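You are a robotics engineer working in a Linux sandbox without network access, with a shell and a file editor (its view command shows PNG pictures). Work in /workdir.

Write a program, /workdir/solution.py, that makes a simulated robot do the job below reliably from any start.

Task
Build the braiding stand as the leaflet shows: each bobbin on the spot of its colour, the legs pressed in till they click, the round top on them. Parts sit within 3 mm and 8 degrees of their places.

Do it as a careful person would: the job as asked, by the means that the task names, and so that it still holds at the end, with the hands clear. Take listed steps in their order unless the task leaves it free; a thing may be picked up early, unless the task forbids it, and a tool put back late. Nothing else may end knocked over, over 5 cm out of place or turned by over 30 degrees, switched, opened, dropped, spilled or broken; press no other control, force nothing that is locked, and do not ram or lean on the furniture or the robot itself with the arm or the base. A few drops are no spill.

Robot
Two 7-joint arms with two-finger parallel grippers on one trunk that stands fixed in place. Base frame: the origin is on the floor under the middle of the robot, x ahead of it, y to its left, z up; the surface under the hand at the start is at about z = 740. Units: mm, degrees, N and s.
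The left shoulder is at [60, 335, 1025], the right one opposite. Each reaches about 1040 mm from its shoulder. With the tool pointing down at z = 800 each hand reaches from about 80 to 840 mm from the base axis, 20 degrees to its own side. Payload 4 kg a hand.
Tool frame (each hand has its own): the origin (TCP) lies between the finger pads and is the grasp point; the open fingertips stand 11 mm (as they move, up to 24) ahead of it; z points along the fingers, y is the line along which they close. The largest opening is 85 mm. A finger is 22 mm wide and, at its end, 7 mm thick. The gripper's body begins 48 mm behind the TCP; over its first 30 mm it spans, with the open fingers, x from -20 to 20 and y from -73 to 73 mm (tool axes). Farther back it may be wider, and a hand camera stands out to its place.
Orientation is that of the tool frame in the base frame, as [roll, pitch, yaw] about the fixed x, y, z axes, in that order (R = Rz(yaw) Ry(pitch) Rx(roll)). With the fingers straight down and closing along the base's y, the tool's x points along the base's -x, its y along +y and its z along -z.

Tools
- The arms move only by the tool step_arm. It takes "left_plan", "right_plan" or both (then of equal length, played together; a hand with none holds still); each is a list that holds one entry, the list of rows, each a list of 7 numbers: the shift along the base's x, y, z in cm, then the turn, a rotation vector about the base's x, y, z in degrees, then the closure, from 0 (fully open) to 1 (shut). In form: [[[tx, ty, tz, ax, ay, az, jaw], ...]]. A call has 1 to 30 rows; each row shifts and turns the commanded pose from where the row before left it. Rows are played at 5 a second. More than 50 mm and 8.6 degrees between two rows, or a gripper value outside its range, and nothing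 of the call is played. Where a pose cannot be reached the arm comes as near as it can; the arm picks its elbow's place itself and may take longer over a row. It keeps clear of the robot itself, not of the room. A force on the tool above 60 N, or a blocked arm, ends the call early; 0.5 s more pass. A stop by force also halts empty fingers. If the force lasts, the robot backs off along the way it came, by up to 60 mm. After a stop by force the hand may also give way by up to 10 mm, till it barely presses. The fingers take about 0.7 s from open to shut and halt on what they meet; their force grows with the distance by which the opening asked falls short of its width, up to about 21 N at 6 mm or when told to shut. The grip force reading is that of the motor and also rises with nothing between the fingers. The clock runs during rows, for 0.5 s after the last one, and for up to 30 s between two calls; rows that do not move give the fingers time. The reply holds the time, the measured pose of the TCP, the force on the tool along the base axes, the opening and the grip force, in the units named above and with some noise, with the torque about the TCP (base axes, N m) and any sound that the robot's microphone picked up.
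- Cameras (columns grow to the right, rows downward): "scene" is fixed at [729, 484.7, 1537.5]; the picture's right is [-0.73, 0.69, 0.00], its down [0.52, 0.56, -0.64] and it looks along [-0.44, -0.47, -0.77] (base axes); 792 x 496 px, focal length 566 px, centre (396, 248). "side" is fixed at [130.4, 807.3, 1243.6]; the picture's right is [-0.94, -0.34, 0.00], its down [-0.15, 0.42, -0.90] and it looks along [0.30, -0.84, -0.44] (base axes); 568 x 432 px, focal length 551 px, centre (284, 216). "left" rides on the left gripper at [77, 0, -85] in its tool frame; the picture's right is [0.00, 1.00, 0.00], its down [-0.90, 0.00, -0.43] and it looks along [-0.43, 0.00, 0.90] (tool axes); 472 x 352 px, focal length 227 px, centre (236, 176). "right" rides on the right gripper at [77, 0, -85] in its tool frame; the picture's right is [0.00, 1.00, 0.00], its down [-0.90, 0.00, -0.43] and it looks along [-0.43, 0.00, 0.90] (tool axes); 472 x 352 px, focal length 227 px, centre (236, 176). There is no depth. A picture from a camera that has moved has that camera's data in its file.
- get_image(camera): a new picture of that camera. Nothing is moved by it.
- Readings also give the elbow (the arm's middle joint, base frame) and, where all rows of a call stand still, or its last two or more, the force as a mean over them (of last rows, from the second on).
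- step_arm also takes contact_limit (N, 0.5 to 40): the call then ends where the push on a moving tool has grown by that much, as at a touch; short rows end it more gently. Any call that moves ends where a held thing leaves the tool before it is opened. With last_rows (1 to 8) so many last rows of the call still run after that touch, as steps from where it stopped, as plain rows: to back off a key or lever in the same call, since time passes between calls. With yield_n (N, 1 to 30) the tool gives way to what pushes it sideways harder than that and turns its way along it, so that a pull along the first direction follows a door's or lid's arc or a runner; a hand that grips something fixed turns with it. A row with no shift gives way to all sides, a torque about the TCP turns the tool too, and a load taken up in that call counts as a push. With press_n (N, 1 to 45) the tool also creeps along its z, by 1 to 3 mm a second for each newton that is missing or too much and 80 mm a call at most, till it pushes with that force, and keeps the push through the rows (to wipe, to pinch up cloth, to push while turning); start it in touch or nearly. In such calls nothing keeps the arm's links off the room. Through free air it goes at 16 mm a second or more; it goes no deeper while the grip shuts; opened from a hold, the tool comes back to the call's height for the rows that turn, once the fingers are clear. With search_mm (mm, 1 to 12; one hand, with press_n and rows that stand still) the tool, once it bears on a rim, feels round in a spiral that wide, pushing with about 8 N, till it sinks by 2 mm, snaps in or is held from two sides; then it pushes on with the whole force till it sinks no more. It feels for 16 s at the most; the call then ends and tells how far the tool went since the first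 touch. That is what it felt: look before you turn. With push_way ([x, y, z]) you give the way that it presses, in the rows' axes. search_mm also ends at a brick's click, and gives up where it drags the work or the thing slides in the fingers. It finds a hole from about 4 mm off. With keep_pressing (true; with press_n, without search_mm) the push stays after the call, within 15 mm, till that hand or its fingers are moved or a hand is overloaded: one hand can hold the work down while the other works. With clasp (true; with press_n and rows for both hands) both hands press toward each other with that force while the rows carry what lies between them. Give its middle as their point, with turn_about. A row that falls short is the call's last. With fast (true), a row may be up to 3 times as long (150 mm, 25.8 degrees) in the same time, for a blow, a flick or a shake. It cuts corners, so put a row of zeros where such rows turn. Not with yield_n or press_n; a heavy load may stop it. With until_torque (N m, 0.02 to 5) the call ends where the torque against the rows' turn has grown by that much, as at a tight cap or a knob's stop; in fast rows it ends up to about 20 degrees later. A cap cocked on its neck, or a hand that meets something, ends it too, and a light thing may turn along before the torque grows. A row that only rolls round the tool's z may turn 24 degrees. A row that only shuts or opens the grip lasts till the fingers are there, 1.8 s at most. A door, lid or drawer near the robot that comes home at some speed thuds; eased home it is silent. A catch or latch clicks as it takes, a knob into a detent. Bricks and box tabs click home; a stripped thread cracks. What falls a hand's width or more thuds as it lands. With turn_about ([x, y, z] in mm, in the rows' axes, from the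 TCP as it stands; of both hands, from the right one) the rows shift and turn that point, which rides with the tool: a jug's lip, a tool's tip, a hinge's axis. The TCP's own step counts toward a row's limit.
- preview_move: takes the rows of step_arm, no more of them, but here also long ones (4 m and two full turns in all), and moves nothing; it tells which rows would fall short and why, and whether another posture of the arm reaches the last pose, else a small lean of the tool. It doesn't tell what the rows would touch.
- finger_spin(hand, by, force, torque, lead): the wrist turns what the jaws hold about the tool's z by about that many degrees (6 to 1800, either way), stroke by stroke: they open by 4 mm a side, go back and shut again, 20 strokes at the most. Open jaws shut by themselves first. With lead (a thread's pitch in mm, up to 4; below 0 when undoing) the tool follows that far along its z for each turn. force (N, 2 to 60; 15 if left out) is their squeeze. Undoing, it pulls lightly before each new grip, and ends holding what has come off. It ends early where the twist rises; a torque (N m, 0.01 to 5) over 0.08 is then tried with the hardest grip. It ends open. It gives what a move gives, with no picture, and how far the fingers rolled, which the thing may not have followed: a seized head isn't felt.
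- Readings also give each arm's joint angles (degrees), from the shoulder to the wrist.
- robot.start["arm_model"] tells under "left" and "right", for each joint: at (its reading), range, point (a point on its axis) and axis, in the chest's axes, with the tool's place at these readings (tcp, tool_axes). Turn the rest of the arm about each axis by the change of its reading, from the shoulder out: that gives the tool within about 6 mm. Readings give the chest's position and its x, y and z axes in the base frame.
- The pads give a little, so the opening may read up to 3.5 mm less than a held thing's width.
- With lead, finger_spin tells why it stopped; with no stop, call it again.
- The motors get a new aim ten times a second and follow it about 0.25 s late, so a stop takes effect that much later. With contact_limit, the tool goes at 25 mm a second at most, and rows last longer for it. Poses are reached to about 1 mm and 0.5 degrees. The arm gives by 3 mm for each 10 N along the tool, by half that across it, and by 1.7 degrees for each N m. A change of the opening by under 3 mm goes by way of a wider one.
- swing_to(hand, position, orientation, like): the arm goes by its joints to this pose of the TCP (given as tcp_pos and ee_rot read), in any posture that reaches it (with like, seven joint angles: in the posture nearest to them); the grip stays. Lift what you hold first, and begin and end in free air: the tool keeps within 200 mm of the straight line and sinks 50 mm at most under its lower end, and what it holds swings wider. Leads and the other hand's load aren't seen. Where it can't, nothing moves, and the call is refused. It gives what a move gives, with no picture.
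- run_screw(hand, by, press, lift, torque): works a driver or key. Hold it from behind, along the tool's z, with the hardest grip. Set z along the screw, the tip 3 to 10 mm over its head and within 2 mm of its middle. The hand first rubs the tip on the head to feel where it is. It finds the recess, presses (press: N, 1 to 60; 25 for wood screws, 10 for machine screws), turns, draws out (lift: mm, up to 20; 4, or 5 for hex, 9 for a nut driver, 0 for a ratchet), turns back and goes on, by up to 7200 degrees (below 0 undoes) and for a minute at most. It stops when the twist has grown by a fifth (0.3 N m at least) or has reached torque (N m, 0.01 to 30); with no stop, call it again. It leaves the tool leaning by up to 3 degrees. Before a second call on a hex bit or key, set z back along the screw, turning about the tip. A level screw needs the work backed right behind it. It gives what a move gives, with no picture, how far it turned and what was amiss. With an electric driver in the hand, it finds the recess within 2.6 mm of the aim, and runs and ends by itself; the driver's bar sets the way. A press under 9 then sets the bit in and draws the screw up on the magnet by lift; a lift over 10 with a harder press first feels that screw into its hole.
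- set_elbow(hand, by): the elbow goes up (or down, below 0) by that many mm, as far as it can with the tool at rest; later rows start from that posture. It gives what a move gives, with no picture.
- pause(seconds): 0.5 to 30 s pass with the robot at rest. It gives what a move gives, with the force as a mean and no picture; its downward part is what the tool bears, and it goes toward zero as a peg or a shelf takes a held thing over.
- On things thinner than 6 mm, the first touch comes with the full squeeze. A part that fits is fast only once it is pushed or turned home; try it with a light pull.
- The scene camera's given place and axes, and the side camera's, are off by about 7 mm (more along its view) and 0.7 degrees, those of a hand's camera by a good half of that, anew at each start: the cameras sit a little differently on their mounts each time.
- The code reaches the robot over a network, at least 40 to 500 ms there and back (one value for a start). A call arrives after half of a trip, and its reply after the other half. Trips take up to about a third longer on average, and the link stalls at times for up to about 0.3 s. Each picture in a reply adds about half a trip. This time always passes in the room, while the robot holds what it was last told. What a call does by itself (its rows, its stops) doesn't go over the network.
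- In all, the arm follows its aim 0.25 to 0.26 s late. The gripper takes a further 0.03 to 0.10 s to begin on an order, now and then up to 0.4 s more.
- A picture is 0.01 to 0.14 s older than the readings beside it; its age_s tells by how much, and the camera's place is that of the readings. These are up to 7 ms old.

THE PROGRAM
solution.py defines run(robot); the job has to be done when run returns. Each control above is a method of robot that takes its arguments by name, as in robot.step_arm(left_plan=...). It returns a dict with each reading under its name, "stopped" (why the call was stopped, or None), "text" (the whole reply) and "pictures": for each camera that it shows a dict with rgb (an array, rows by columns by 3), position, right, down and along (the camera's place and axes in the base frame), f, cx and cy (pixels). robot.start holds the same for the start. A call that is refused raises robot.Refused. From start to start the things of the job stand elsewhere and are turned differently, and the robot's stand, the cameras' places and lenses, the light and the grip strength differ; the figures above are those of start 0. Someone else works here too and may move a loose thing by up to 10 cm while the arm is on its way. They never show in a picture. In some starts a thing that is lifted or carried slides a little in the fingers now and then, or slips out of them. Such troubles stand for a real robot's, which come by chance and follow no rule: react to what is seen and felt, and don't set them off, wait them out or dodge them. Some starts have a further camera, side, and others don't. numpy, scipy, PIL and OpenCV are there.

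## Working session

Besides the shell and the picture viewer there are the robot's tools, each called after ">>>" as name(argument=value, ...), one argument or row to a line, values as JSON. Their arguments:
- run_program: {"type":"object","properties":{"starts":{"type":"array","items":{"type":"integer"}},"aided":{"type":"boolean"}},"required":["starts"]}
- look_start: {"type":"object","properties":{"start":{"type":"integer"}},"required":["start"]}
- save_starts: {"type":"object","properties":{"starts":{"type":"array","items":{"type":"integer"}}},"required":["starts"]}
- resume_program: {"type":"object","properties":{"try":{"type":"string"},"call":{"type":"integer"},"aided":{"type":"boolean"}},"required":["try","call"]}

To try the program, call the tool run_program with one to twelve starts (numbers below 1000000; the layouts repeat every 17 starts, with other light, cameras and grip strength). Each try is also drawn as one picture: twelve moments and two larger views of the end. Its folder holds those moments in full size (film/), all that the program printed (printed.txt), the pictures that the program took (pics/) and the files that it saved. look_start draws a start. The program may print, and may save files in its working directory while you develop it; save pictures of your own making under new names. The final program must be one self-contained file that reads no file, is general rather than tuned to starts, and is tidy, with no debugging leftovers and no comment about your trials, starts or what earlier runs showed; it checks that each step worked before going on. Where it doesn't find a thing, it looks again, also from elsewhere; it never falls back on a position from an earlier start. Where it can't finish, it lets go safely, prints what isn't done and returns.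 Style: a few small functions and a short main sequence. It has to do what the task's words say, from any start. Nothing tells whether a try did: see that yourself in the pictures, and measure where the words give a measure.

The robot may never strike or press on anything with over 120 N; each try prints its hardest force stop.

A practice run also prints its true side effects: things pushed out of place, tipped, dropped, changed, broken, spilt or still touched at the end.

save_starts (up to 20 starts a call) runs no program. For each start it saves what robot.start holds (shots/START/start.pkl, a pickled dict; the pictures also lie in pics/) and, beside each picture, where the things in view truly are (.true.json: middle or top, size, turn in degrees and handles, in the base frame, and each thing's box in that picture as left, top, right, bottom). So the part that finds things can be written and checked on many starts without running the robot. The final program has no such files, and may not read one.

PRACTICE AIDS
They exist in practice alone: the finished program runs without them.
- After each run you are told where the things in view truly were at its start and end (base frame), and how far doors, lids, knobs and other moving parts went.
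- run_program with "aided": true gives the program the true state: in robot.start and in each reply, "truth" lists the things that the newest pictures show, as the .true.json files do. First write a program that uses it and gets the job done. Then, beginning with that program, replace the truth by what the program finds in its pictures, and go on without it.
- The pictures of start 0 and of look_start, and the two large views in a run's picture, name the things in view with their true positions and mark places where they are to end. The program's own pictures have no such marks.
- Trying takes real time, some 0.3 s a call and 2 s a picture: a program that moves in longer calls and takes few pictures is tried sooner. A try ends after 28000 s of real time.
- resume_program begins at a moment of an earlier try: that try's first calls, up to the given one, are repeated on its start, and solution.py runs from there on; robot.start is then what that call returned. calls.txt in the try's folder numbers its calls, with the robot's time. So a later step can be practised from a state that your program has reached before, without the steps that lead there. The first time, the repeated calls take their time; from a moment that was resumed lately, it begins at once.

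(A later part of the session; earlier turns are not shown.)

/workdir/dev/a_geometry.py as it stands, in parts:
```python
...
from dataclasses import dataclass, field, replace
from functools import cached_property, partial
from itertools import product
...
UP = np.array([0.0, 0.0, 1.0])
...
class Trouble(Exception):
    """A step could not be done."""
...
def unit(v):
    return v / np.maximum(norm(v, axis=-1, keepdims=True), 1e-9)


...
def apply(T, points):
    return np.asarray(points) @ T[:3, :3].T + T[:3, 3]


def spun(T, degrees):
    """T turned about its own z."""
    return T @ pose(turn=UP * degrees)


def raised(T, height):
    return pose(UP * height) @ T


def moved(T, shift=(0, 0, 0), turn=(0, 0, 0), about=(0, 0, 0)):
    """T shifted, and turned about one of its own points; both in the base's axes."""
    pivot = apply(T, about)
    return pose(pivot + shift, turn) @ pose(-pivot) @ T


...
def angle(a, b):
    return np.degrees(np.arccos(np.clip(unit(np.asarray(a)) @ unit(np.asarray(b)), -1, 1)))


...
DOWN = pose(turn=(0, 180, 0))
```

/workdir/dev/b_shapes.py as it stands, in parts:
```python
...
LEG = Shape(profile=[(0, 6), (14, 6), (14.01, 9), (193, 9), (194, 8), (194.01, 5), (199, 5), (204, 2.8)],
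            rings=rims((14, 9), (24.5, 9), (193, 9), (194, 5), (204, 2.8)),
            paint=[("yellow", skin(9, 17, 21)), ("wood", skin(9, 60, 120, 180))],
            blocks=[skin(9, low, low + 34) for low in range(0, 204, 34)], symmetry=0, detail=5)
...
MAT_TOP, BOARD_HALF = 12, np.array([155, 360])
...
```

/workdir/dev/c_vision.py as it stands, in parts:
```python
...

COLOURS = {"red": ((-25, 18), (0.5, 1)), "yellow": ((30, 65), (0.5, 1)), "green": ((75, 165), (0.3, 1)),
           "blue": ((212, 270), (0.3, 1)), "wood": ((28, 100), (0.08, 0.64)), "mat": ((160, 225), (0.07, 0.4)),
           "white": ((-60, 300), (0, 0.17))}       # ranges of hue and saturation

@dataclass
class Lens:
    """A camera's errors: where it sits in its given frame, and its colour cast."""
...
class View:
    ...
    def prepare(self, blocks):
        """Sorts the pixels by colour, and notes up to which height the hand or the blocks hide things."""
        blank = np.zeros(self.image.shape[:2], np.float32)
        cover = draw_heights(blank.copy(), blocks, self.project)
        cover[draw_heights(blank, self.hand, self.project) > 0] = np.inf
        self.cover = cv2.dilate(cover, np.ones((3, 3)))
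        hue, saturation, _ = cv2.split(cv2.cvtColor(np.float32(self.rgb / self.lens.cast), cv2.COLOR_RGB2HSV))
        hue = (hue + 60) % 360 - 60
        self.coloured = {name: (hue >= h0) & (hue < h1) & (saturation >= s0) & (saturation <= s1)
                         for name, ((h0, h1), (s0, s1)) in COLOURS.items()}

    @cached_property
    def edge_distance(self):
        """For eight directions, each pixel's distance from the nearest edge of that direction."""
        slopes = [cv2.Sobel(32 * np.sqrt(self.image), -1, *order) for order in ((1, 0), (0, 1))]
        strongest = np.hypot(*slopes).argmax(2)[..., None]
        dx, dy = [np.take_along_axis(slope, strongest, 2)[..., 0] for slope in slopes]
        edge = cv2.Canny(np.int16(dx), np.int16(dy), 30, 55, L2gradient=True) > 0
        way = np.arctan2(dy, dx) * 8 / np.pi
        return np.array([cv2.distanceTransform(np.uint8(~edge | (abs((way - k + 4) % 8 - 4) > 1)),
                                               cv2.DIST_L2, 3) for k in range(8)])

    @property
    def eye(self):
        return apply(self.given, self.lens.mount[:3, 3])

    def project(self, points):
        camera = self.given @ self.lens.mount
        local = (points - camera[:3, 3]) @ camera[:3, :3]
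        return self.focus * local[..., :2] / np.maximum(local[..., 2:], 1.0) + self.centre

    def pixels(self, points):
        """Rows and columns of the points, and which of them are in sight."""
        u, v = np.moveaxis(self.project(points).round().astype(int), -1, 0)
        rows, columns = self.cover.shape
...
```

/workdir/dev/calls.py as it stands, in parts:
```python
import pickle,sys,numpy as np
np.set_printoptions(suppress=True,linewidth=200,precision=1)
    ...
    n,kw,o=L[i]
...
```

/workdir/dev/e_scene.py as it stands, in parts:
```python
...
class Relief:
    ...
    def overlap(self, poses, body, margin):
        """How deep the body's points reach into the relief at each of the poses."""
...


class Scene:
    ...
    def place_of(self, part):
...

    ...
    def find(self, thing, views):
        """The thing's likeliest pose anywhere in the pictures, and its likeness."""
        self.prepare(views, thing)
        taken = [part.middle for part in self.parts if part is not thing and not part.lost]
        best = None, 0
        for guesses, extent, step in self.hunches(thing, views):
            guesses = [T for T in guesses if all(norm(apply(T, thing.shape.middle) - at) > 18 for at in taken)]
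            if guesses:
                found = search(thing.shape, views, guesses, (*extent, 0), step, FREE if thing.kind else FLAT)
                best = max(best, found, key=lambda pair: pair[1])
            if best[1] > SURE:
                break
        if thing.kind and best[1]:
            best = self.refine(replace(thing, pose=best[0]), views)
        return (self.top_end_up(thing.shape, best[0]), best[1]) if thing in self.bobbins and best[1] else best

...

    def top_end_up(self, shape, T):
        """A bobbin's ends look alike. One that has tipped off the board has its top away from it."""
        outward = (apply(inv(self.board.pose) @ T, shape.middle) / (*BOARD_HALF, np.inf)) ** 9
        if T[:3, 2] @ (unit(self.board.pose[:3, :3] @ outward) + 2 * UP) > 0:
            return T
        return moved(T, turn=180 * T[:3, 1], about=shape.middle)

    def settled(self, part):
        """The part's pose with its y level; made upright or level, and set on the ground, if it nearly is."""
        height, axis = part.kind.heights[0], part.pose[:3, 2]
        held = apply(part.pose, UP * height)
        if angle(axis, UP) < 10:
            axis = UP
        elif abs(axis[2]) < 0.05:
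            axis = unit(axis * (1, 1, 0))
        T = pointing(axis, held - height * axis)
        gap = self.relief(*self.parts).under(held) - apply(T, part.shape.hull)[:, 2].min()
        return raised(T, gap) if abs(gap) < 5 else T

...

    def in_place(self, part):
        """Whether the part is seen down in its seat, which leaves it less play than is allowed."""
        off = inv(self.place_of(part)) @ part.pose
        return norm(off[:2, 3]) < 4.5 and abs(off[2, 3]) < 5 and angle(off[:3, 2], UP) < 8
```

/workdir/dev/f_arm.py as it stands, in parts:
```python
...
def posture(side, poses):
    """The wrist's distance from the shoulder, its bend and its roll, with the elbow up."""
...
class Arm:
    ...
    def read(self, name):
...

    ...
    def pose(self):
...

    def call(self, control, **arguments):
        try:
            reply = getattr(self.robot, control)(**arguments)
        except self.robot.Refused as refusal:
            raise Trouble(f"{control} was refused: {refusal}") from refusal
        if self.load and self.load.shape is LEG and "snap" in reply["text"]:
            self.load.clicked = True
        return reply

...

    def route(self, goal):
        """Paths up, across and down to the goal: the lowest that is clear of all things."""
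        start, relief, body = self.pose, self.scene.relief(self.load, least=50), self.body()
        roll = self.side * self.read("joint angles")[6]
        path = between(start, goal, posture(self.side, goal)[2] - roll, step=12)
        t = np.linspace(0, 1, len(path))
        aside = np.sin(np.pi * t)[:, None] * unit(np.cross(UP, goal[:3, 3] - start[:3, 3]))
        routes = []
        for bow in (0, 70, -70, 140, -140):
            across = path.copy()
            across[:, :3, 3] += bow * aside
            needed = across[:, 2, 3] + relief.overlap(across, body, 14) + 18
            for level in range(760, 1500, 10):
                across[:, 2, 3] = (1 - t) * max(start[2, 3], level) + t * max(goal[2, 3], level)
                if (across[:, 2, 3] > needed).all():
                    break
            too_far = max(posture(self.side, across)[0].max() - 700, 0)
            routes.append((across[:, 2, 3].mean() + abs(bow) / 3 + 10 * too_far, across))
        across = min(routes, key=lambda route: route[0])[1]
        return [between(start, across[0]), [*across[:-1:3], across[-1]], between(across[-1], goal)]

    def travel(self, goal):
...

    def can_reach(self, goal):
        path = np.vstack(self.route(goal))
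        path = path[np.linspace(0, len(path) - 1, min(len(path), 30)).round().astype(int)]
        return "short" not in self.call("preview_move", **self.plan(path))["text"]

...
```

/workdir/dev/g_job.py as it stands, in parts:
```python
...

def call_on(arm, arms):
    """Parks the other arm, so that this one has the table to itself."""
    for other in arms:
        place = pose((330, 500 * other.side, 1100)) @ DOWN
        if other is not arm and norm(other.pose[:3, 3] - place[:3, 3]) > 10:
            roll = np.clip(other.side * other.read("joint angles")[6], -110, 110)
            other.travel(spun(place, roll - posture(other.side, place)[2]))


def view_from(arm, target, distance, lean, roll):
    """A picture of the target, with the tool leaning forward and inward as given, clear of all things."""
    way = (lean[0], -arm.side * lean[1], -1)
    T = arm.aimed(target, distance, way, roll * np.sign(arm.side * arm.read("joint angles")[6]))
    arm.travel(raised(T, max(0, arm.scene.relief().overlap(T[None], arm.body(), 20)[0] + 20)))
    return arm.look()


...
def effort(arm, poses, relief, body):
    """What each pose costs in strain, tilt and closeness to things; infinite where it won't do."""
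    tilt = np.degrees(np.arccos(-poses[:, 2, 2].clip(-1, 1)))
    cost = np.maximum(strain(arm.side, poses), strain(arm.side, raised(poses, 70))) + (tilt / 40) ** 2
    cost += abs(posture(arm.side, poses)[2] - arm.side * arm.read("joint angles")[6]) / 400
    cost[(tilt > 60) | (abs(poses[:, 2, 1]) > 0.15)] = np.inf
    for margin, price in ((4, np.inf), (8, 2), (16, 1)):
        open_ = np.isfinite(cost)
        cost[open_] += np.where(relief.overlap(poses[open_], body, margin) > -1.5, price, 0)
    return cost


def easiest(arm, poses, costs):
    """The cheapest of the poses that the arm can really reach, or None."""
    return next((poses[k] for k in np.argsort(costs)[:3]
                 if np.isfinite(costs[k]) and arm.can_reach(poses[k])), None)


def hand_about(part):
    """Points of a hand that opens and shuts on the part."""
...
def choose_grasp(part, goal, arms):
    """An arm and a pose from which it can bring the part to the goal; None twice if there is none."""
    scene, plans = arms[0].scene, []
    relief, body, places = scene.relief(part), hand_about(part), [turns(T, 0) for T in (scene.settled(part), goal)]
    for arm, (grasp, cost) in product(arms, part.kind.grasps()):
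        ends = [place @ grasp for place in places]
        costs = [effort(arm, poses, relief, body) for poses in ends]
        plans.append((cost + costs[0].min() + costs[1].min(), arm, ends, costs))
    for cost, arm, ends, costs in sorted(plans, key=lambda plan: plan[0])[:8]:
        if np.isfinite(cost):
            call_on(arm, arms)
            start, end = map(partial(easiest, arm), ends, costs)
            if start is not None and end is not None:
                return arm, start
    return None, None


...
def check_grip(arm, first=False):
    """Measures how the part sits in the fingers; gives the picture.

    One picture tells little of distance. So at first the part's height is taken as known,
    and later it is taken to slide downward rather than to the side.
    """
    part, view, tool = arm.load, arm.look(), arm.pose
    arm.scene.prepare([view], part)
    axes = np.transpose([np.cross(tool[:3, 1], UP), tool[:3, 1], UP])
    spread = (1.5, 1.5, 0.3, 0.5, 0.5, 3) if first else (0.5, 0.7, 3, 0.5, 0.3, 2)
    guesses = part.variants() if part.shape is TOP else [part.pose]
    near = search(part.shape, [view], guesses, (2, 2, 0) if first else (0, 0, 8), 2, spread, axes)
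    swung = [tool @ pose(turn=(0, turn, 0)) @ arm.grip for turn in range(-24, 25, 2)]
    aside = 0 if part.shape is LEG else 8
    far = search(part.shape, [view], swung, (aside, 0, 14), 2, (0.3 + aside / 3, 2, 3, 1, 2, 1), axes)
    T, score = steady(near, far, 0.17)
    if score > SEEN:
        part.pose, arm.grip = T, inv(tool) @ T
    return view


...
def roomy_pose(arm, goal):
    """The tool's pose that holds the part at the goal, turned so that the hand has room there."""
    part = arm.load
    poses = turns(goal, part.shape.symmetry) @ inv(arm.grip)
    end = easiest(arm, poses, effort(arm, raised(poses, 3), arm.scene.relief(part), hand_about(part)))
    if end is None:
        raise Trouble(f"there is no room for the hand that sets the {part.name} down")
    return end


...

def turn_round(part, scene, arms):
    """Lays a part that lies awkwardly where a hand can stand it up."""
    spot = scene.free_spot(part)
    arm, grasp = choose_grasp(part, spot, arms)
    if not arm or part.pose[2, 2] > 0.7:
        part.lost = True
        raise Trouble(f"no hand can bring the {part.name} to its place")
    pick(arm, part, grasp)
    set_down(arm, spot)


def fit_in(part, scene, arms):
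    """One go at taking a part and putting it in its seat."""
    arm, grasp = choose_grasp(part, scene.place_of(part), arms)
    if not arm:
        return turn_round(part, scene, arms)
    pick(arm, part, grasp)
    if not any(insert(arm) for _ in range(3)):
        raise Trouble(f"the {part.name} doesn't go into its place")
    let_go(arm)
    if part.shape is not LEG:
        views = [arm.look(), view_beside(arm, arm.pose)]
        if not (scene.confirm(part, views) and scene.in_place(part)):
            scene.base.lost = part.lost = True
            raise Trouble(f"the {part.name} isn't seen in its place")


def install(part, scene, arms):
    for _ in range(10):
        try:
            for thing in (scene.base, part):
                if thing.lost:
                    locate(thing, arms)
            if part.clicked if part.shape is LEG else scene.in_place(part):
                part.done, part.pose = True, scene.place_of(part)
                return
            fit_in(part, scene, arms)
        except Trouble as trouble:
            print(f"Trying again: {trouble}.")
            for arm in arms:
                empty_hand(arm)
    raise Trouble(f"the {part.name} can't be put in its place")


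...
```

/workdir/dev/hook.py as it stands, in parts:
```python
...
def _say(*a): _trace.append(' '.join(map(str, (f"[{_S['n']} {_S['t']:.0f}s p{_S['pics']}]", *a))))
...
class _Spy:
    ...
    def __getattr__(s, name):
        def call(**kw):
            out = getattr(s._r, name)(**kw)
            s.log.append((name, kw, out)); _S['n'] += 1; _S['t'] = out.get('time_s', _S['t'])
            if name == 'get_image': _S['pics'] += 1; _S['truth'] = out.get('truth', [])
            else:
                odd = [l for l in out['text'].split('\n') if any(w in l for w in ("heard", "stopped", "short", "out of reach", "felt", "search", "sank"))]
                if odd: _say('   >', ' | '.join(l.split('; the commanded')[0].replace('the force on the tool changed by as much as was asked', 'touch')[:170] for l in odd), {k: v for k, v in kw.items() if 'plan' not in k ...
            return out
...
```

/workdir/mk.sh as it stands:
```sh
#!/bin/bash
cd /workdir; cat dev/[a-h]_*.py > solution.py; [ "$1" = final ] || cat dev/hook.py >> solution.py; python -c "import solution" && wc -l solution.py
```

```bash
cd /workdir && python - <<'E'
p='/workdir/dev/c_vision.py';s=open(p).read()
a=s.index("COLOURS = ");b=s.index("@dataclass\nclass Lens")
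s=s[:a]+'''COLOURS = {"red": [(-25, 18, 0.5, 1)], "yellow": [(30, 65, 0.5, 1)], "green": [(75, 165, 0.3, 1)],
           "blue": [(212, 270, 0.3, 1)], "wood": [(28, 100, 0.08, 0.45), (28, 44, 0.45, 0.7)],
           "mat": [(160, 225, 0.07, 0.4)], "white": [(-60, 300, 0, 0.17)]}      # ranges of hue and saturation


'''+s[b:]
a=s.index("        self.coloured = {");b=s.index("    @cached_property\n    def edge_distance")
s=s[:a]+'''        self.coloured = {name: np.any([(hue >= h0) & (hue < h1) & (saturation >= s0) & (saturation <= s1)
                                       for h0, h1, s0, s1 in ranges], 0) for name, ranges in COLOURS.items()}

'''+s[b:]
open(p,'w').write(s)

p='/workdir/dev/e_scene.py';s=open(p).read()
s=s.replace("(self.top_end_up(thing.shape, best[0]), best[1])","(self.top_end_up(thing, best[0]), best[1])")
a=s.index("    def top_end_up(");b=s.index("    def settled(")
s=s[:a]+'''    def top_end_up(self, bobbin, T):
        """A bobbin's ends look alike. Its top is the upper end, else as before, else away from the board."""
        middle = bobbin.shape.middle
        outward = self.board.pose[:3, :3] @ (apply(inv(self.board.pose) @ T, middle) / (*BOARD_HALF, np.inf)) ** 9
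        top = unit(outward) if bobbin.pose is None else bobbin.pose[:3, 2]
        return T if T[:3, 2] @ (top + 2 * UP) > 0 else moved(T, turn=180 * T[:3, 1], about=middle)

'''+s[b:]
a=s.index("    def in_place(")
s=s[:a]+'''    def in_place(self, part):
        """Whether the part is seen down in its seat, which leaves it less play than is allowed."""
        off, doubt = inv(self.place_of(part)) @ part.pose, max(part.kind.entry / 2, 5)
        shift = apply(off, part.shape.middle) - part.shape.middle
        return norm(shift[:2]) < doubt and abs(shift[2]) < doubt and angle(off[:3, 2], UP) < 1.5 * doubt
'''
open(p,'w').write(s)

p='/workdir/dev/f_arm.py';s=open(p).read()
s=s.replace('''    def call(self, control''','''    @property
    def roll(self):
        return self.side * self.read("joint angles")[6]

    def call(self, control''')
s=s.replace('''    def route(self, goal):
        """Paths up, across and down to the goal: the lowest that is clear of all things."""
        start, relief, body = self.pose, self.scene.relief(self.load, least=50), self.body()
        roll = self.side * self.read("joint angles")[6]
''','''    def route(self, goal, start=None):
        """Paths up, across and down to the goal: the lowest that is clear of all things."""
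        start, roll = (self.pose, self.roll) if start is None else (start, posture(self.side, start)[2])
        relief, body = self.scene.relief(self.load, least=50), self.body()
''')
s=s.replace('''    def can_reach(self, goal):
        path = np.vstack(self.route(goal))
''','''    def park(self):
        """Goes high up to its own side; there it unwinds its shoulder if that has twisted."""
        roll, place = np.clip(self.roll, -110, 110), pose((450, 560 * self.side, 1110)) @ DOWN
        if norm(self.pose[:3, 3] - place[:3, 3]) > 10:
            self.travel(spun(place, roll - posture(self.side, place)[2]))
        if self.twisted():
            with suppress(Trouble):
                self.reading = self.call("swing_to", hand=self.name, position=self.read("tcp_pos"),
                                         orientation=self.read("ee_rot"),
                                         like=[-30, 20, 0, 75, 0, 85, float(self.side * roll)])

    def twisted(self):
        return abs(self.read("joint angles")[2]) > 60

    def can_reach(self, goal, via=None):
        path = np.vstack(self.route(goal) if via is None else self.route(via) + self.route(goal, via))
''')
open(p,'w').write(s)

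p='/workdir/dev/g_job.py';s=open(p).read()
a=s.index("def call_on(");b=s.index("def view_from(")
s=s[:a]+'''def call_on(arm, arms):
    """Parks the other arm, so that this one has the table to itself."""
    for each in arms:
        if each is not arm or arm.twisted():
            each.park()


'''+s[b:]
s=s.replace('np.sign(arm.side * arm.read("joint angles")[6])','np.sign(arm.roll)').replace('- arm.side * arm.read("joint angles")[6]) / 400','- arm.roll) / 400')
s=s.replace('''def easiest(arm, poses, costs):
    """The cheapest of the poses that the arm can really reach, or None."""
    return next((poses[k] for k in np.argsort(costs)[:3]
                 if np.isfinite(costs[k]) and arm.can_reach(poses[k])), None)
''','''def easiest(arm, poses, costs, via=None, tries=3):
    """The cheapest of the poses that the arm can really reach, or None."""
    return next((poses[k] for k in np.argsort(costs)[:tries]
                 if np.isfinite(costs[k]) and arm.can_reach(poses[k], via)), None)
''')
s=s.replace('''            start, end = map(partial(easiest, arm), ends, costs)
            if start is not None and end is not None:
''','''            start = easiest(arm, ends[0], costs[0])
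            if start is not None and easiest(arm, ends[1], costs[1], via=start) is not None:
''')
s=s.replace("arm.scene.relief(part), hand_about(part)))\n    if end is None","arm.scene.relief(part), hand_about(part)), tries=10)\n    if end is None")
s=s.replace('''        return turn_round(part, scene, arms)
''','''        turn_round(part, scene, arms)
        raise Trouble(f"the {part.name} had to be laid another way first")
''')
s=s.replace('''            if part.clicked if part.shape is LEG else scene.in_place(part):
                part.done, part.pose = True, scene.place_of(part)
                return
            fit_in(part, scene, arms)
''','''            if not (part.clicked if part.shape is LEG else scene.in_place(part)):
                fit_in(part, scene, arms)
            part.done, part.lost, part.pose = True, False, scene.place_of(part)
            return
''')
s=s.replace('''            for thing in (scene.base, part):
                if thing.lost:''','''            for thing in (scene.base, part):
                if thing.lost and not thing.clicked:''')
open(p,'w').write(s)
p='/workdir/dev/a_geometry.py';s=open(p).read()
s=s.replace("import cached_property, partial","import cached_property")
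open(p,'w').write(s)
p='/workdir/dev/hook.py';s=open(p).read()
s=s.replace("            if name == 'get_image'","            if name == 'swing_to': _say('SWING', kw['hand'], [o[2].get(kw['hand'] + '_joint angles') for o in s.log if kw['hand'] + '_joint angles' in o[2]][-2:], out['text'][:60].replace(chr(10), ' '))\n            if name == 'get_image'")
s=s.replace("            out = getattr(s._r, name)(**kw)\n","            try: out = getattr(s._r, name)(**kw)\n            except s.Refused as e:\n                _say('REFUSED', name, e); raise\n")
open(p,'w').write(s)
E
./mk.sh; python tmp/d.py 013_start5 013_start8; grep -n "joint angles" dev/[a-g]_*.py; python dev/slides.py 014 | head -30
```

```text
1270 solution.py
013_start5 counterweight 0.05/0.05* red 0.06*/0.08* green 0.17*/0.14* yellow 0.18*/0.19* blue 0.07*/0.09* round 0.13/0.13
013_start8 counterweight 0.05/0.06 red 0.06*/0.07* green 0.16*/0.14* yellow 0.15*/0.14* blue 0.08*/0.13* round 0.15/0.15
dev/f_arm.py:55:        return self.side * self.read("joint angles")[6]
dev/f_arm.py:145:        return abs(self.read("joint angles")[2]) > 60
014_start16 [105 191s p35  red bobbin left [-0.8  0.2  7.4] -> [-0.9 -1.8 33.1] tilt 9
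014_start16 [113 208s p36  red bobbin left [-0.9 -1.8 33.1] -> [-0.3  0.3 25.3] tilt 13
014_start16 [243 376s p71  blue bobbin rig [ 0.3 -0.5  7.3] -> [ 0.6 -0.2 10.9] tilt 0
```

```bash
cd /workdir && sed -n '/^\[9[0-9] /,/^\[124/p' runs/014_start16/trace.txt | cut -c1-250 | head -24; python dev/calls.py 014_start16 98 120 red | cut -c1-200
```

```text
[91 171s p31] choose_grasp ===== red bobbin left [ 255.6 -317.5  778. ] z [  0.   0. -10.] posture [684.1  70.3 106.7] 
[96 180s p33] confirm red bobbin True 0.82 (0.82/0.73) at [ 252.8 -316.6  771.2] tilt 0.4/0 err [-0.2 -0.6  0.2] 
[100 185s p34] check_grip 0.84/0.84 w 35.8 grip [-0.6 -0.4  7.4] TRUE [-0.8  0.2  7.4] axis [-0.4 -0.1] at [ 252.8 -317.6  771.1] tilt 0.1/0 err [-0.2 -0.6  0.1] off [ -87.8 -272.7  -19.5] 
[105 191s p35] check_grip 0.05/0.45! w 35.8 grip [ 6.8  0.2 20.6] TRUE [-0.9 -1.8 33.1] axis [ 7.  -0.1] at [333.2 -49.  840.5] tilt 7.2/9 err [-7.8 -2.  12.5] off [-5.9 -2.7 49.8] 
[105 191s p35] confirm base True 0.79 (0.79/0.80) at [409.8 -46.  773. ] tilt 0.1/0 err [-0.2 -1.  -0. ] 
[107 194s p35]    > stopped in row 2 (left hand): touch {'contact_limit': 4} [[0.2, 0.0, 0.3]]
[108 195s p35]    > stopped in row 1 (left hand): touch {'contact_limit': 9} [[0.2, 0.7, -1.1]]
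[109 206s p35]    > stopped in row 6 (left hand): it sank and bears again, or is held from two sides {'press_n': 8, 'push_way': [0, 0, -1], 'search_mm': 4} [[-0.8, -0.1, 0.6]]
[109 206s p35] insert False short 15.6 
[113 208s p36] check_grip 0.45/0.74! w 35.3 grip [ 0.8 -0.2 25.1] TRUE [-0.3  0.3 25.3] axis [-5.5 -0.6] at [344.2 -43.  847.4] tilt 12.4/13 err [-0.8 -1.   0.4] off [ 0.9  0.7 56.9] 
[113 208s p36] confirm base True 0.84 (0.84/0.84) at [409.6 -45.6 772.9] tilt 0.1/0 err [-0.4 -0.6 -0.1] 
[116 211s p37] check_grip 0.81/0.82 w 35.3 grip [ 0.7 -0.2 24.8] TRUE [-0.4  0.5 26. ] axis [-5.5 -0.6] at [340.3 -44.2 819.2] tilt 0.2/1 err [-0.7 -1.2  1.2] off [ 0.7  0.7 28.3] 
[116 211s p37] confirm base True 0.81 (0.81/0.81) at [409.5 -45.8 773.2] tilt 0.1/0 err [-0.5 -0.8  0.2] 
[118 213s p38] check_grip 0.81/0.82 w 35.3 grip [ 0.8 -0.2 25.3] TRUE [-0.1  0.5 26.2] axis [-5.6 -0.7] at [339.4 -45.1 818.8] tilt 0.2/1 err [-0.6 -1.1  0.8] off [-0.1 -0.  27.7] 
[118 213s p38] confirm base True 0.80 (0.80/0.80) at [409.2 -45.9 773.2] tilt 0.1/0 err [-0.8 -0.9  0.2] 
[119 215s p38]    > stopped in row 1 (left hand): touch {'contact_limit': 9} [[0.2, -0.1, -0.4]]
[119 215s p38] insert True short -0.3 
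[124 220s p40] confirm red bobbin True 0.82 (0.82/0.73) at [339.5 -45.2 791.2] tilt 0.2/0 err [-0.5 -1.2  0.2] 
98 l 3 d [ -0.1  -0.  -40.6] [-0.  -0.1  0.2] jaw 0.41 {'contact_limit': 4} -> [252.1, -317.2, 778.2] F [-0.9, -1.0, 0.1] w 50.4 0.0 t 183.9  []
99 l 4 d [0. 0. 0.] [0. 0. 0.] jaw 1.0 {} -> [252.1, -317.2, 778.4] F [-0.4, 0.2, 1.8] w 35.8 24.7 t 185.4  []
100 image [('red silk ', [253.0, -317.0, 771.0], 0)]
101 l 3 d [ 0.  0. 45.] [0. 0. 0.] jaw 1.0 {} -> [251.4, -316.5, 824.2] F [0.1, 0.5, -0.4] w 35.8 15.3 t 187.2  []
102 preview_move every row is in reach
103 l 2 d [ 0.   0.  15.8] [-0.  0.  0.] jaw 1.0 {} -> [250.4, -315.9, 838.8] F [-0.8, 0.2, 0.2] w 35.8 24.5 t 188.3  []
104 l 9 d [ 90.  270.8  21.4] [-0.1 -0.1 29.9] jaw 1.0 {} -> [339.2, -45.9, 861.1] F [0.6, 0.5, 0.1] w 35.8 25.0 t 190.7  []
105 image [('red silk ', [341.0, -47.0, 828.0], 9)]
106 l 2 d [ 8.6  4.8 -0.6] [-3.6  6.1 -0. ] jaw 1.0 {} -> [348.6, -40.3, 860.8] F [0.0, 1.3, -0.1] w 35.8 25.2 t 192.1  []
107 l 2 d [ -0.8  -0.8 -21.3] [ 0.1  0.2 -0. ] jaw 1.0 {'contact_limit': 4} -> [348.4, -40.2, 845.3] F [0.2, 0.0, 0.3] w 35.8 25.3 t 193.6 stopped in row 2 (left hand): the force on the tool changed b
108 l 3 d [  0.    0.  -46.8] [-0.  0. -0.] jaw 1.0 {'contact_limit': 9} -> [349.5, -40.9, 843.1] F [0.2, 0.7, -1.1] w 35.3 24.8 t 195.1 stopped in row 1 (left hand): the force on the tool changed by 
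109 l 6 d [0. 0. 0.] [0. 0. 0.] jaw 1.0 {'press_n': 8, 'push_way': [0, 0, -1], 'search_mm': 4} -> [345.6, -42.3, 826.2] F [-0.8, -0.1, 0.6] w 35.3 24.4 t 205.9 stopped in row 6 (left hand): it sank an
110 preview_move every row is in reach
111 l 2 d [ 0.   0.  33.8] [0. 0. 0.] jaw 1.0 {} -> [345.0, -42.1, 860.7] F [-0.2, 0.1, 0.6] w 35.3 24.6 t 207.1  []
112 l 3 d [ 2.9  0.9 11.8] [0.1 0.5 1. ] jaw 1.0 {} -> [347.5, -40.9, 872.2] F [0.1, -0.4, 0.1] w 35.3 24.7 t 208.2  []
113 image [('red silk ', [345.0, -42.0, 847.0], 13)]
114 l 3 d [-9.5 -4.4 -6.3] [  5.7 -11.1   0.1] jaw 1.0 {} -> [339.6, -45.7, 864.9] F [-0.3, 0.5, -0.7] w 35.3 24.8 t 209.8  []
115 l 2 d [ -1.6   0.3 -20. ] [-0.2  0.2  0. ] jaw 1.0 {'contact_limit': 4} -> [338.6, -44.5, 843.9] F [-0.1, 0.1, -1.2] w 35.3 25.0 t 211.4  []
116 image [('red silk ', [341.0, -43.0, 818.0], 1)]
117 l 2 d [-0.7 -0.9  0.7] [ 0.2 -0.1  0. ] jaw 1.0 {'contact_limit': 4} -> [337.8, -45.4, 844.1] F [0.5, 0.5, -0.4] w 35.3 25.3 t 212.8  []
118 image [('red silk ', [340.0, -44.0, 818.0], 1)]
119 l 2 d [  0.    0.  -39.7] [-0.  0.  0.] jaw 1.0 {'contact_limit': 9} -> [337.8, -45.4, 816.1] F [0.2, -0.1, -0.4] w 35.3 24.9 t 215.4 stopped in row 1 (left hand): the force on the tool changed by
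120 l 4 d [0. 0. 0.] [0. 0. 0.] jaw 0.42 {} -> [337.8, -45.5, 816.1] F [-0.2, 0.4, -0.5] w 49.1 0.1 t 217.0  []
```

```bash
cd /workdir && python - <<'E'
p='/workdir/dev/g_job.py';s=open(p).read()
s=s.replace("swung = [tool @ pose(turn=(0, turn, 0)) @ arm.grip for turn in range(-24, 25, 2)]","swung = [raised(tool @ pose(turn=(0, turn, 0)) @ arm.grip, -12) for turn in range(-24, 25, 2)]")
s=s.replace("swung, (aside, 0, 14), 2,","swung, (aside, 0, 18), 2,")
open(p,'w').write(s)
p='/workdir/dev/f_arm.py';s=open(p).read()
s=s.replace("relief.overlap(across, body, 14) + 18","relief.overlap(across, body, 14) + (36 if self.load else 18)")
open(p,'w').write(s)
E
./mk.sh; OMP_NUM_THREADS=1 python tmp/w4.py | head -2
```

```text
1270 solution.py
False 0 0 lat [0.33 0.84 1.04 1.18] z [0.48 1.5  2.69 3.53]
False 8 0 lat [0.33 0.84 1.01 1.1 ] z [0.45 1.26 2.69 3.53]
Traceback (most recent call last):
  File "/workdir/tmp/w4.py", line 10, in <module>
    E=np.array(E);print(first,dz,dx,'lat',np.percentile(norm(E[:,:2],axis=1),(50,90,98,100)),'z',np.percentile(abs(E[:,2]),(50,90,98,100)),flush=True)
                  ~~~~~^^^^^^^^^^^^^^^^^^^^^^^^^^^^^^^^^^^^^^^^^^^^^^^^^^^^^^^^^^^^^^^^^^^^^^^^^^^^^^^^^^^^^^^^^^^^^^^^^^^^^^^^^^^^^^^^^^^^^^^^^^^^^^^
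BrokenPipeError: [Errno 32] Broken pipe
Exception ignored on flushing sys.stdout:
BrokenPipeError: [Errno 32] Broken pipe
```

>>> run_program(
  starts=[18,20,25,26,31,33,23,24],
  aided=true,
)

```text
start 18: the program ran to its end; ended at 678 s after 426 calls; force stops 0; side effects: none; picture: runs/015_start18/film.png
truly, at the start (base frame, mm): round braiding top middle [555.0, -290.0, 773.0], turned -90.0 degrees; red silk bobbin middle [378.0, -454.0, 758.0], turned -177.0 degrees; blue silk bobbin middle [664.0, 221.0, 759.0], turned 169.0 degrees; yellow silk bobbin middle [371.0, 167.0, 771.0], turned -79.0 degrees; green silk bobbin middle [424.0, -291.0, 771.0], turned -127.0 degrees; brass counterweight middle [508.0, 95.0, 776.0], turned 18.0 degrees; stand leg middle [510.0, 215.0, 860.0], turned -90.0 degrees; stand leg middle [510.0, 155.0, 860.0], turned -90.0 degrees; stand leg middle [580.0, 215.0, 860.0], turned -90.0 degrees; stand leg middle [580.0, 155.0, 860.0], turned -90.0 degrees; braiding stand base middle [510.0, -45.0, 773.0], turned -90.0 degrees; braiding stand board middle [490.0, -45.0, 756.0], turned -90.0 degrees
truly, at the end (base frame, mm): round braiding top middle [509.0, -45.0, 961.0], turned 0.0 degrees; red silk bobbin middle [440.0, -45.0, 791.0], turned -132.0 degrees; blue silk bobbin middle [510.0, -115.0, 791.0], turned 109.0 degrees; yellow silk bobbin middle [580.0, -45.0, 791.0], turned -124.0 degrees; green silk bobbin middle [509.0, 24.0, 791.0], turned -112.0 degrees; brass counterweight middle [509.0, -46.0, 788.0], turned -16.0 degrees; stand leg middle [468.0, -3.0, 860.0], turned -105.0 degrees; stand leg middle [468.0, -87.0, 860.0], turned -150.0 degrees; stand leg middle [552.0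, -3.0, 860.0], turned -105.0 degrees; stand leg middle [552.0, -87.0, 860.0], turned -135.0 degrees
Trying again: the counterweight isn't where it was.
The braiding stand is built.

start 20: the program ran to its end; ended at 606 s after 407 calls; force stops 0; side effects: none; picture: runs/015_start20/film.png
truly, at the start (base frame, mm): round braiding top middle [455.0, -340.0, 773.0], turned -90.0 degrees; red silk bobbin middle [269.0, -501.0, 758.0], turned -178.0 degrees; blue silk bobbin middle [267.0, -116.0, 771.0], turned 97.0 degrees; yellow silk bobbin middle [251.0, 99.0, 771.0], turned -66.0 degrees; green silk bobbin middle [271.0, -36.0, 771.0], turned -17.0 degrees; brass counterweight middle [312.0, -405.0, 776.0], turned -86.0 degrees; stand leg middle [410.0, 165.0, 860.0], turned -90.0 degrees; stand leg middle [410.0, 105.0, 860.0], turned -90.0 degrees; stand leg middle [480.0, 165.0, 860.0], turned -90.0 degrees; stand leg middle [480.0, 105.0, 860.0], turned -90.0 degrees; braiding stand base middle [410.0, -95.0, 773.0], turned -90.0 degrees; braiding stand leaflet middle [698.0, -107.0, 873.0], turned -95.0 degrees; braiding stand board middle [390.0, -95.0, 756.0], turned -90.0 degrees
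truly, at the end (base frame, mm): round braiding top middle [411.0, -95.0, 961.0], turned 0.0 degrees; red silk bobbin middle [341.0, -95.0, 791.0], turned 169.0 degrees; blue silk bobbin middle [410.0, -165.0, 791.0], turned 111.0 degrees; yellow silk bobbin middle [480.0, -96.0, 791.0], turned -126.0 degrees; green silk bobbin middle [409.0, -25.0, 791.0], turned 12.0 degrees; brass counterweight middle [411.0, -95.0, 788.0], turned 19.0 degrees; stand leg middle [368.0, -53.0, 860.0], turned -120.0 degrees; stand leg middle [368.0, -137.0, 860.0], turned -119.0 degrees; stand leg middle [452.0, -53.0, 860.0], turned -105.0 degrees; stand leg middle [452.0, -137.0, 860.0], turned -105.0 degrees
Trying again: the red bobbin had to be laid another way first.
Trying again: the red bobbin slipped out of the fingers.
The braiding stand is built.

start 25: the program ran to its end; ended at 592 s after 462 calls; force stops 0; side effects: none; picture: runs/015_start25/film.png
truly, at the start (base frame, mm): round braiding top middle [505.0, -290.0, 773.0], turned -90.0 degrees; red silk bobbin middle [291.0, -108.0, 771.0], turned 162.0 degrees; blue silk bobbin middle [641.0, 280.0, 758.0], turned 88.0 degrees; yellow silk bobbin middle [298.0, 123.0, 771.0], turned -43.0 degrees; green silk bobbin middle [293.0, 56.0, 771.0], turned -6.0 degrees; brass counterweight middle [363.0, 155.0, 776.0], turned -73.0 degrees; stand leg middle [460.0, 215.0, 860.0], turned -90.0 degrees; stand leg middle [460.0, 155.0, 860.0], turned -90.0 degrees; stand leg middle [530.0, 215.0, 860.0], turned -90.0 degrees; stand leg middle [530.0, 155.0, 860.0], turned -90.0 degrees; braiding stand base middle [460.0, -45.0, 773.0], turned -90.0 degrees; braiding stand board middle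 [440.0, -45.0, 756.0], turned -90.0 degrees; braiding stand leaflet middle [740.0, 3.0, 873.0], turned -91.0 degrees
truly, at the end (base frame, mm): round braiding top middle [460.0, -45.0, 961.0], turned -91.0 degrees; red silk bobbin middle [390.0, -45.0, 791.0], turned -168.0 degrees; blue silk bobbin middle [461.0, -115.0, 791.0], turned 41.0 degrees; yellow silk bobbin middle [531.0, -45.0, 791.0], turned -87.0 degrees; green silk bobbin middle [460.0, 25.0, 791.0], turned -33.0 degrees; brass counterweight middle [460.0, -44.0, 788.0], turned -103.0 degrees; stand leg middle [418.0, -3.0, 860.0], turned -120.0 degrees; stand leg middle [418.0, -87.0, 860.0], turned -105.0 degrees; stand leg middle [502.0, -3.0, 860.0], turned -105.0 degrees; stand leg middle [502.0, -87.0, 860.0], turned -96.0 degrees
Trying again: there is no room for the hand that sets the blue bobbin down.
Trying again: the blue bobbin had to be laid another way first.
Trying again: the blue bobbin had to be laid another way first.
The braiding stand is built.

start 26: the program ran to its end; ended at 569 s after 403 calls; force stops 0; side effects: none; picture: runs/015_start26/film.png
truly, at the start (base frame, mm): round braiding top middle [455.0, -240.0, 773.0], turned -90.0 degrees; red silk bobbin middle [331.0, -193.0, 771.0], turned 36.0 degrees; blue silk bobbin middle [359.0, 253.0, 771.0], turned 17.0 degrees; yellow silk bobbin middle [279.0, 412.0, 758.0], turned -3.0 degrees; green silk bobbin middle [241.0, -197.0, 771.0], turned 16.0 degrees; brass counterweight middle [488.0, -124.0, 776.0], turned -29.0 degrees; stand leg middle [410.0, 265.0, 860.0], turned -90.0 degrees; stand leg middle [410.0, 205.0, 860.0], turned -90.0 degrees; stand leg middle [480.0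, 265.0, 860.0], turned -90.0 degrees; stand leg middle [480.0, 205.0, 860.0], turned -90.0 degrees; braiding stand base middle [410.0, 5.0, 773.0], turned -90.0 degrees; braiding stand board middle [390.0, 5.0, 756.0], turned -90.0 degrees; braiding stand leaflet middle [706.0, -3.0, 873.0], turned -88.0 degrees
truly, at the end (base frame, mm): round braiding top middle [410.0, 5.0, 961.0], turned -90.0 degrees; red silk bobbin middle [340.0, 5.0, 791.0], turned 56.0 degrees; blue silk bobbin middle [410.0, -65.0, 791.0], turned -64.0 degrees; yellow silk bobbin middle [480.0, 6.0, 791.0], turned 118.0 degrees; green silk bobbin middle [410.0, 76.0, 791.0], turned 76.0 degrees; brass counterweight middle [410.0, 4.0, 788.0], turned 1.0 degrees; stand leg middle [368.0, 47.0, 860.0], turned -120.0 degrees; stand leg middle [368.0, -37.0, 860.0], turned -120.0 degrees; stand leg middle [452.0, 47.0, 860.0], turned -120.0 degrees; stand leg middle [452.0, -37.0, 860.0], turned -105.0 degrees
Trying again: no hand can bring the yellow bobbin to its place.
The braiding stand is built.

start 31: the program ran to its end; ended at 516 s after 245 calls; force stops 0; side effects: none; picture: runs/015_start31/film.png
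truly, at the start (base frame, mm): round braiding top middle [505.0, -190.0, 773.0], turned -90.0 degrees; red silk bobbin middle [326.0, -328.0, 759.0], turned 110.0 degrees; blue silk bobbin middle [580.0, 387.0, 771.0], turned -92.0 degrees; yellow silk bobbin middle [319.0, -37.0, 771.0], turned 134.0 degrees; green silk bobbin middle [429.0, -342.0, 758.0], turned -177.0 degrees; brass counterweight middle [288.0, -217.0, 776.0], turned 28.0 degrees; stand leg middle [460.0, 315.0, 860.0], turned -90.0 degrees; stand leg middle [460.0, 255.0, 860.0], turned -90.0 degrees; stand leg middle [530.0, 315.0, 860.0], turned -90.0 degrees; stand leg middle [530.0, 255.0, 860.0], turned -90.0 degrees; braiding stand base middle [460.0, 55.0, 773.0], turned -90.0 degrees; braiding stand board middle [440.0, 55.0, 756.0], turned -90.0 degrees; braiding stand leaflet middle [760.0, 1.0, 873.0], turned -79.0 degrees
truly, at the end (base frame, mm): round braiding top middle [505.0, -190.0, 773.0], turned -90.0 degrees; red silk bobbin middle [391.0, 55.0, 791.0], turned 64.0 degrees; blue silk bobbin middle [580.0, 387.0, 771.0], turned -92.0 degrees; yellow silk bobbin middle [319.0, -37.0, 771.0], turned 134.0 degrees; green silk bobbin middle [488.0, 78.0, 790.0], turned 29.0 degrees; brass counterweight middle [461.0, 54.0, 788.0], turned 73.0 degrees; stand leg middle [460.0, 315.0, 860.0], turned -90.0 degrees; stand leg middle [460.0, 255.0, 860.0], turned -90.0 degrees; stand leg middle [530.0, 315.0, 860.0], turned -90.0 degrees; stand leg middle [530.0, 255.0, 860.0], turned -90.0 degrees
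Trying again: the green bobbin doesn't go into its place.
Trying again: no hand can bring the green bobbin to its place.
Trying again: no hand can bring the green bobbin to its place.
Trying again: no hand can bring the green bobbin to its place.
Trying again: no hand can bring the green bobbin to its place.
Trying again: no hand can bring the green bobbin to its place.
Trying again: no hand can bring the green bobbin to its place.
Trying again: no hand can bring the green bobbin to its place.
Trying again: no hand can bring the green bobbin to its place.
Trying again: no hand can bring the green bobbin to its place.
Giving up: the green bobbin can't be put in its place.
Not in place: green bobbin, yellow bobbin, blue bobbin, leg 1, leg 3, leg 2, leg 4, round top.

start 33: the program ran to its end; ended at 610 s after 400 calls; force stops 0; side effects: none; picture: runs/015_start33/film.png
truly, at the start (base frame, mm): round braiding top middle [455.0, -290.0, 773.0], turned -90.0 degrees; red silk bobbin middle [253.0, -316.0, 771.0], turned 16.0 degrees; blue silk bobbin middle [296.0, 279.0, 771.0], turned 113.0 degrees; yellow silk bobbin middle [464.0, 305.0, 771.0], turned -117.0 degrees; green silk bobbin middle [280.0, -437.0, 758.0], turned -4.0 degrees; brass counterweight middle [265.0, 89.0, 776.0], turned 40.0 degrees; stand leg middle [410.0, 215.0, 860.0], turned -90.0 degrees; stand leg middle [410.0, 155.0, 860.0], turned -90.0 degrees; stand leg middle [480.0, 215.0, 860.0], turned -90.0 degrees; stand leg middle [480.0, 155.0, 860.0], turned -90.0 degrees; braiding stand leaflet middle [695.0, -102.0, 873.0], turned -83.0 degrees; braiding stand base middle [410.0, -45.0, 773.0], turned -90.0 degrees; braiding stand board middle [390.0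, -45.0, 756.0], turned -90.0 degrees
truly, at the end (base frame, mm): round braiding top middle [407.0, -51.0, 961.0], turned -93.0 degrees; red silk bobbin middle [338.0, -48.0, 791.0], turned 42.0 degrees; blue silk bobbin middle [404.0, -121.0, 791.0], turned 65.0 degrees; yellow silk bobbin middle [477.0, -55.0, 791.0], turned 176.0 degrees; green silk bobbin middle [411.0, 19.0, 791.0], turned -140.0 degrees; brass counterweight middle [407.0, -51.0, 788.0], turned -7.0 degrees; stand leg middle [368.0, -7.0, 860.0], turned -124.0 degrees; stand leg middle [363.0, -91.0, 860.0], turned -132.0 degrees; stand leg middle [451.0, -12.0, 860.0], turned -124.0 degrees; stand leg middle [447.0, -96.0, 860.0], turned -126.0 degrees
Trying again: the round top isn't seen in its place.
The braiding stand is built.

start 23: the program ran to its end; ended at 510 s after 357 calls; force stops 0; side effects: none; picture: runs/015_start23/film.png
truly, at the start (base frame, mm): round braiding top middle [555.0, -190.0, 773.0], turned -90.0 degrees; red silk bobbin middle [443.0, -238.0, 771.0], turned -19.0 degrees; blue silk bobbin middle [493.0, 402.0, 771.0], turned 22.0 degrees; yellow silk bobbin middle [427.0, 312.0, 771.0], turned -13.0 degrees; green silk bobbin middle [435.0, -323.0, 759.0], turned -9.0 degrees; brass counterweight middle [387.0, -171.0, 776.0], turned -38.0 degrees; stand leg middle [510.0, 315.0, 860.0], turned -90.0 degrees; stand leg middle [510.0, 255.0, 860.0], turned -90.0 degrees; stand leg middle [580.0, 315.0, 860.0], turned -90.0 degrees; stand leg middle [580.0, 255.0, 860.0], turned -90.0 degrees; braiding stand base middle [510.0, 55.0, 773.0], turned -90.0 degrees; braiding stand board middle [490.0, 55.0, 756.0], turned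 -90.0 degrees; braiding stand leaflet middle [789.0, 87.0, 873.0], turned -97.0 degrees
truly, at the end (base frame, mm): round braiding top middle [510.0, 55.0, 961.0], turned -90.0 degrees; red silk bobbin middle [441.0, 55.0, 791.0], turned 57.0 degrees; blue silk bobbin middle [510.0, -14.0, 791.0], turned -62.0 degrees; yellow silk bobbin middle [580.0, 55.0, 791.0], turned -32.0 degrees; green silk bobbin middle [509.0, 125.0, 791.0], turned 81.0 degrees; brass counterweight middle [510.0, 56.0, 788.0], turned 7.0 degrees; stand leg middle [468.0, 97.0, 860.0], turned -120.0 degrees; stand leg middle [468.0, 13.0, 860.0], turned -120.0 degrees; stand leg middle [552.0, 97.0, 860.0], turned -120.0 degrees; stand leg middle [552.0, 13.0, 860.0], turned -123.0 degrees
The braiding stand is built.

start 24: the program ran to its end; ended at 1028 s after 425 calls; force stops 0; side effects: none; picture: runs/015_start24/film.png
truly, at the start (base frame, mm): round braiding top middle [455.0, -290.0, 773.0], turned -90.0 degrees; red silk bobbin middle [378.0, -399.0, 771.0], turned -78.0 degrees; blue silk bobbin middle [325.0, 281.0, 771.0], turned -26.0 degrees; yellow silk bobbin middle [440.0, 301.0, 771.0], turned -179.0 degrees; green silk bobbin middle [332.0, -185.0, 771.0], turned 36.0 degrees; brass counterweight middle [268.0, -141.0, 776.0], turned -73.0 degrees; stand leg middle [410.0, 215.0, 860.0], turned -90.0 degrees; stand leg middle [410.0, 155.0, 860.0], turned -90.0 degrees; stand leg middle [480.0, 215.0, 860.0], turned -90.0 degrees; stand leg middle [480.0, 155.0, 860.0], turned -90.0 degrees; braiding stand base middle [410.0, -45.0, 773.0], turned -90.0 degrees; braiding stand leaflet middle [683.0, 9.0, 873.0], turned -86.0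 degrees; braiding stand board middle [390.0, -45.0, 756.0], turned -90.0 degrees
truly, at the end (base frame, mm): round braiding top middle [455.0, -290.0, 773.0], turned -90.0 degrees; red silk bobbin middle [378.0, -399.0, 771.0], turned -78.0 degrees; blue silk bobbin middle [325.0, 281.0, 771.0], turned -26.0 degrees; yellow silk bobbin middle [440.0, 301.0, 771.0], turned -179.0 degrees; green silk bobbin middle [332.0, -185.0, 771.0], turned 36.0 degrees; brass counterweight middle [354.0, -87.0, 796.0], turned -61.0 degrees; stand leg middle [410.0, 215.0, 860.0], turned -90.0 degrees; stand leg middle [410.0, 155.0, 860.0], turned -90.0 degrees; stand leg middle [480.0, 215.0, 860.0], turned -90.0 degrees; stand leg middle [480.0, 155.0, 860.0], turned -90.0 degrees
Trying again: the counterweight slipped out of the fingers.
Trying again: the counterweight is nowhere to be seen.
Trying again: the counterweight is nowhere to be seen.
Trying again: the counterweight is nowhere to be seen.
Trying again: no hand can bring the counterweight to its place.
Trying again: the counterweight is nowhere to be seen.
Trying again: the counterweight is nowhere to be seen.
Trying again: the counterweight is nowhere to be seen.
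Trying again: the counterweight is nowhere to be seen.
Trying again: the counterweight is nowhere to be seen.
Giving up: the counterweight can't be put in its place.
Not in place: counterweight, red bobbin, green bobbin, yellow bobbin, blue bobbin, leg 2, leg 1, leg 4, leg 3, round top.
```

```bash
cd /workdir && ls && ls runs | tail -30 && wc -l dev/*.py solution.py && cat mk.sh
```

```text
dev
mk.sh
old
pics
runs
shots
solution.py
start0
tmp
012_start1
012_start2
012_start3
012_start4
012_start5
012_start6
012_start7
012_start8
013_start12
013_start14
013_start4
013_start5
013_start8
013_start9
014_start1
014_start10
014_start11
014_start13
014_start15
014_start16
014_start2
014_start5
015_start18
015_start20
015_start23
015_start24
015_start25
015_start26
015_start31
015_start33
    98 dev/a_geometry.py
   117 dev/b_shapes.py
   198 dev/c_vision.py
    10 dev/calls.py
     8 dev/case.py
    34 dev/collect.py
    14 dev/colstat.py
    17 dev/d_hand.py
   220 dev/e_scene.py
   163 dev/f_arm.py
    36 dev/fit0.py
    46 dev/fit1.py
   380 dev/g_job.py
    77 dev/hook.py
    13 dev/mont.py
    29 dev/off.py
     5 dev/see.py
     6 dev/shots.py
    12 dev/slides.py
    17 dev/t_cal.py
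    33 dev/t_col.py
    22 dev/t_find.py
    15 dev/t_find2.py
    23 dev/t_find3.py
    32 dev/t_hand.py
    30 dev/t_prof.py
    17 dev/t_prof2.py
    28 dev/x_shapes.py
    43 dev/xlib.py
  1270 solution.py
  3013 total
#!/bin/bash
cd /workdir; cat dev/[a-h]_*.py > solution.py; [ "$1" = final ] || cat dev/hook.py >> solution.py; python -c "import solution" && wc -l solution.py
```

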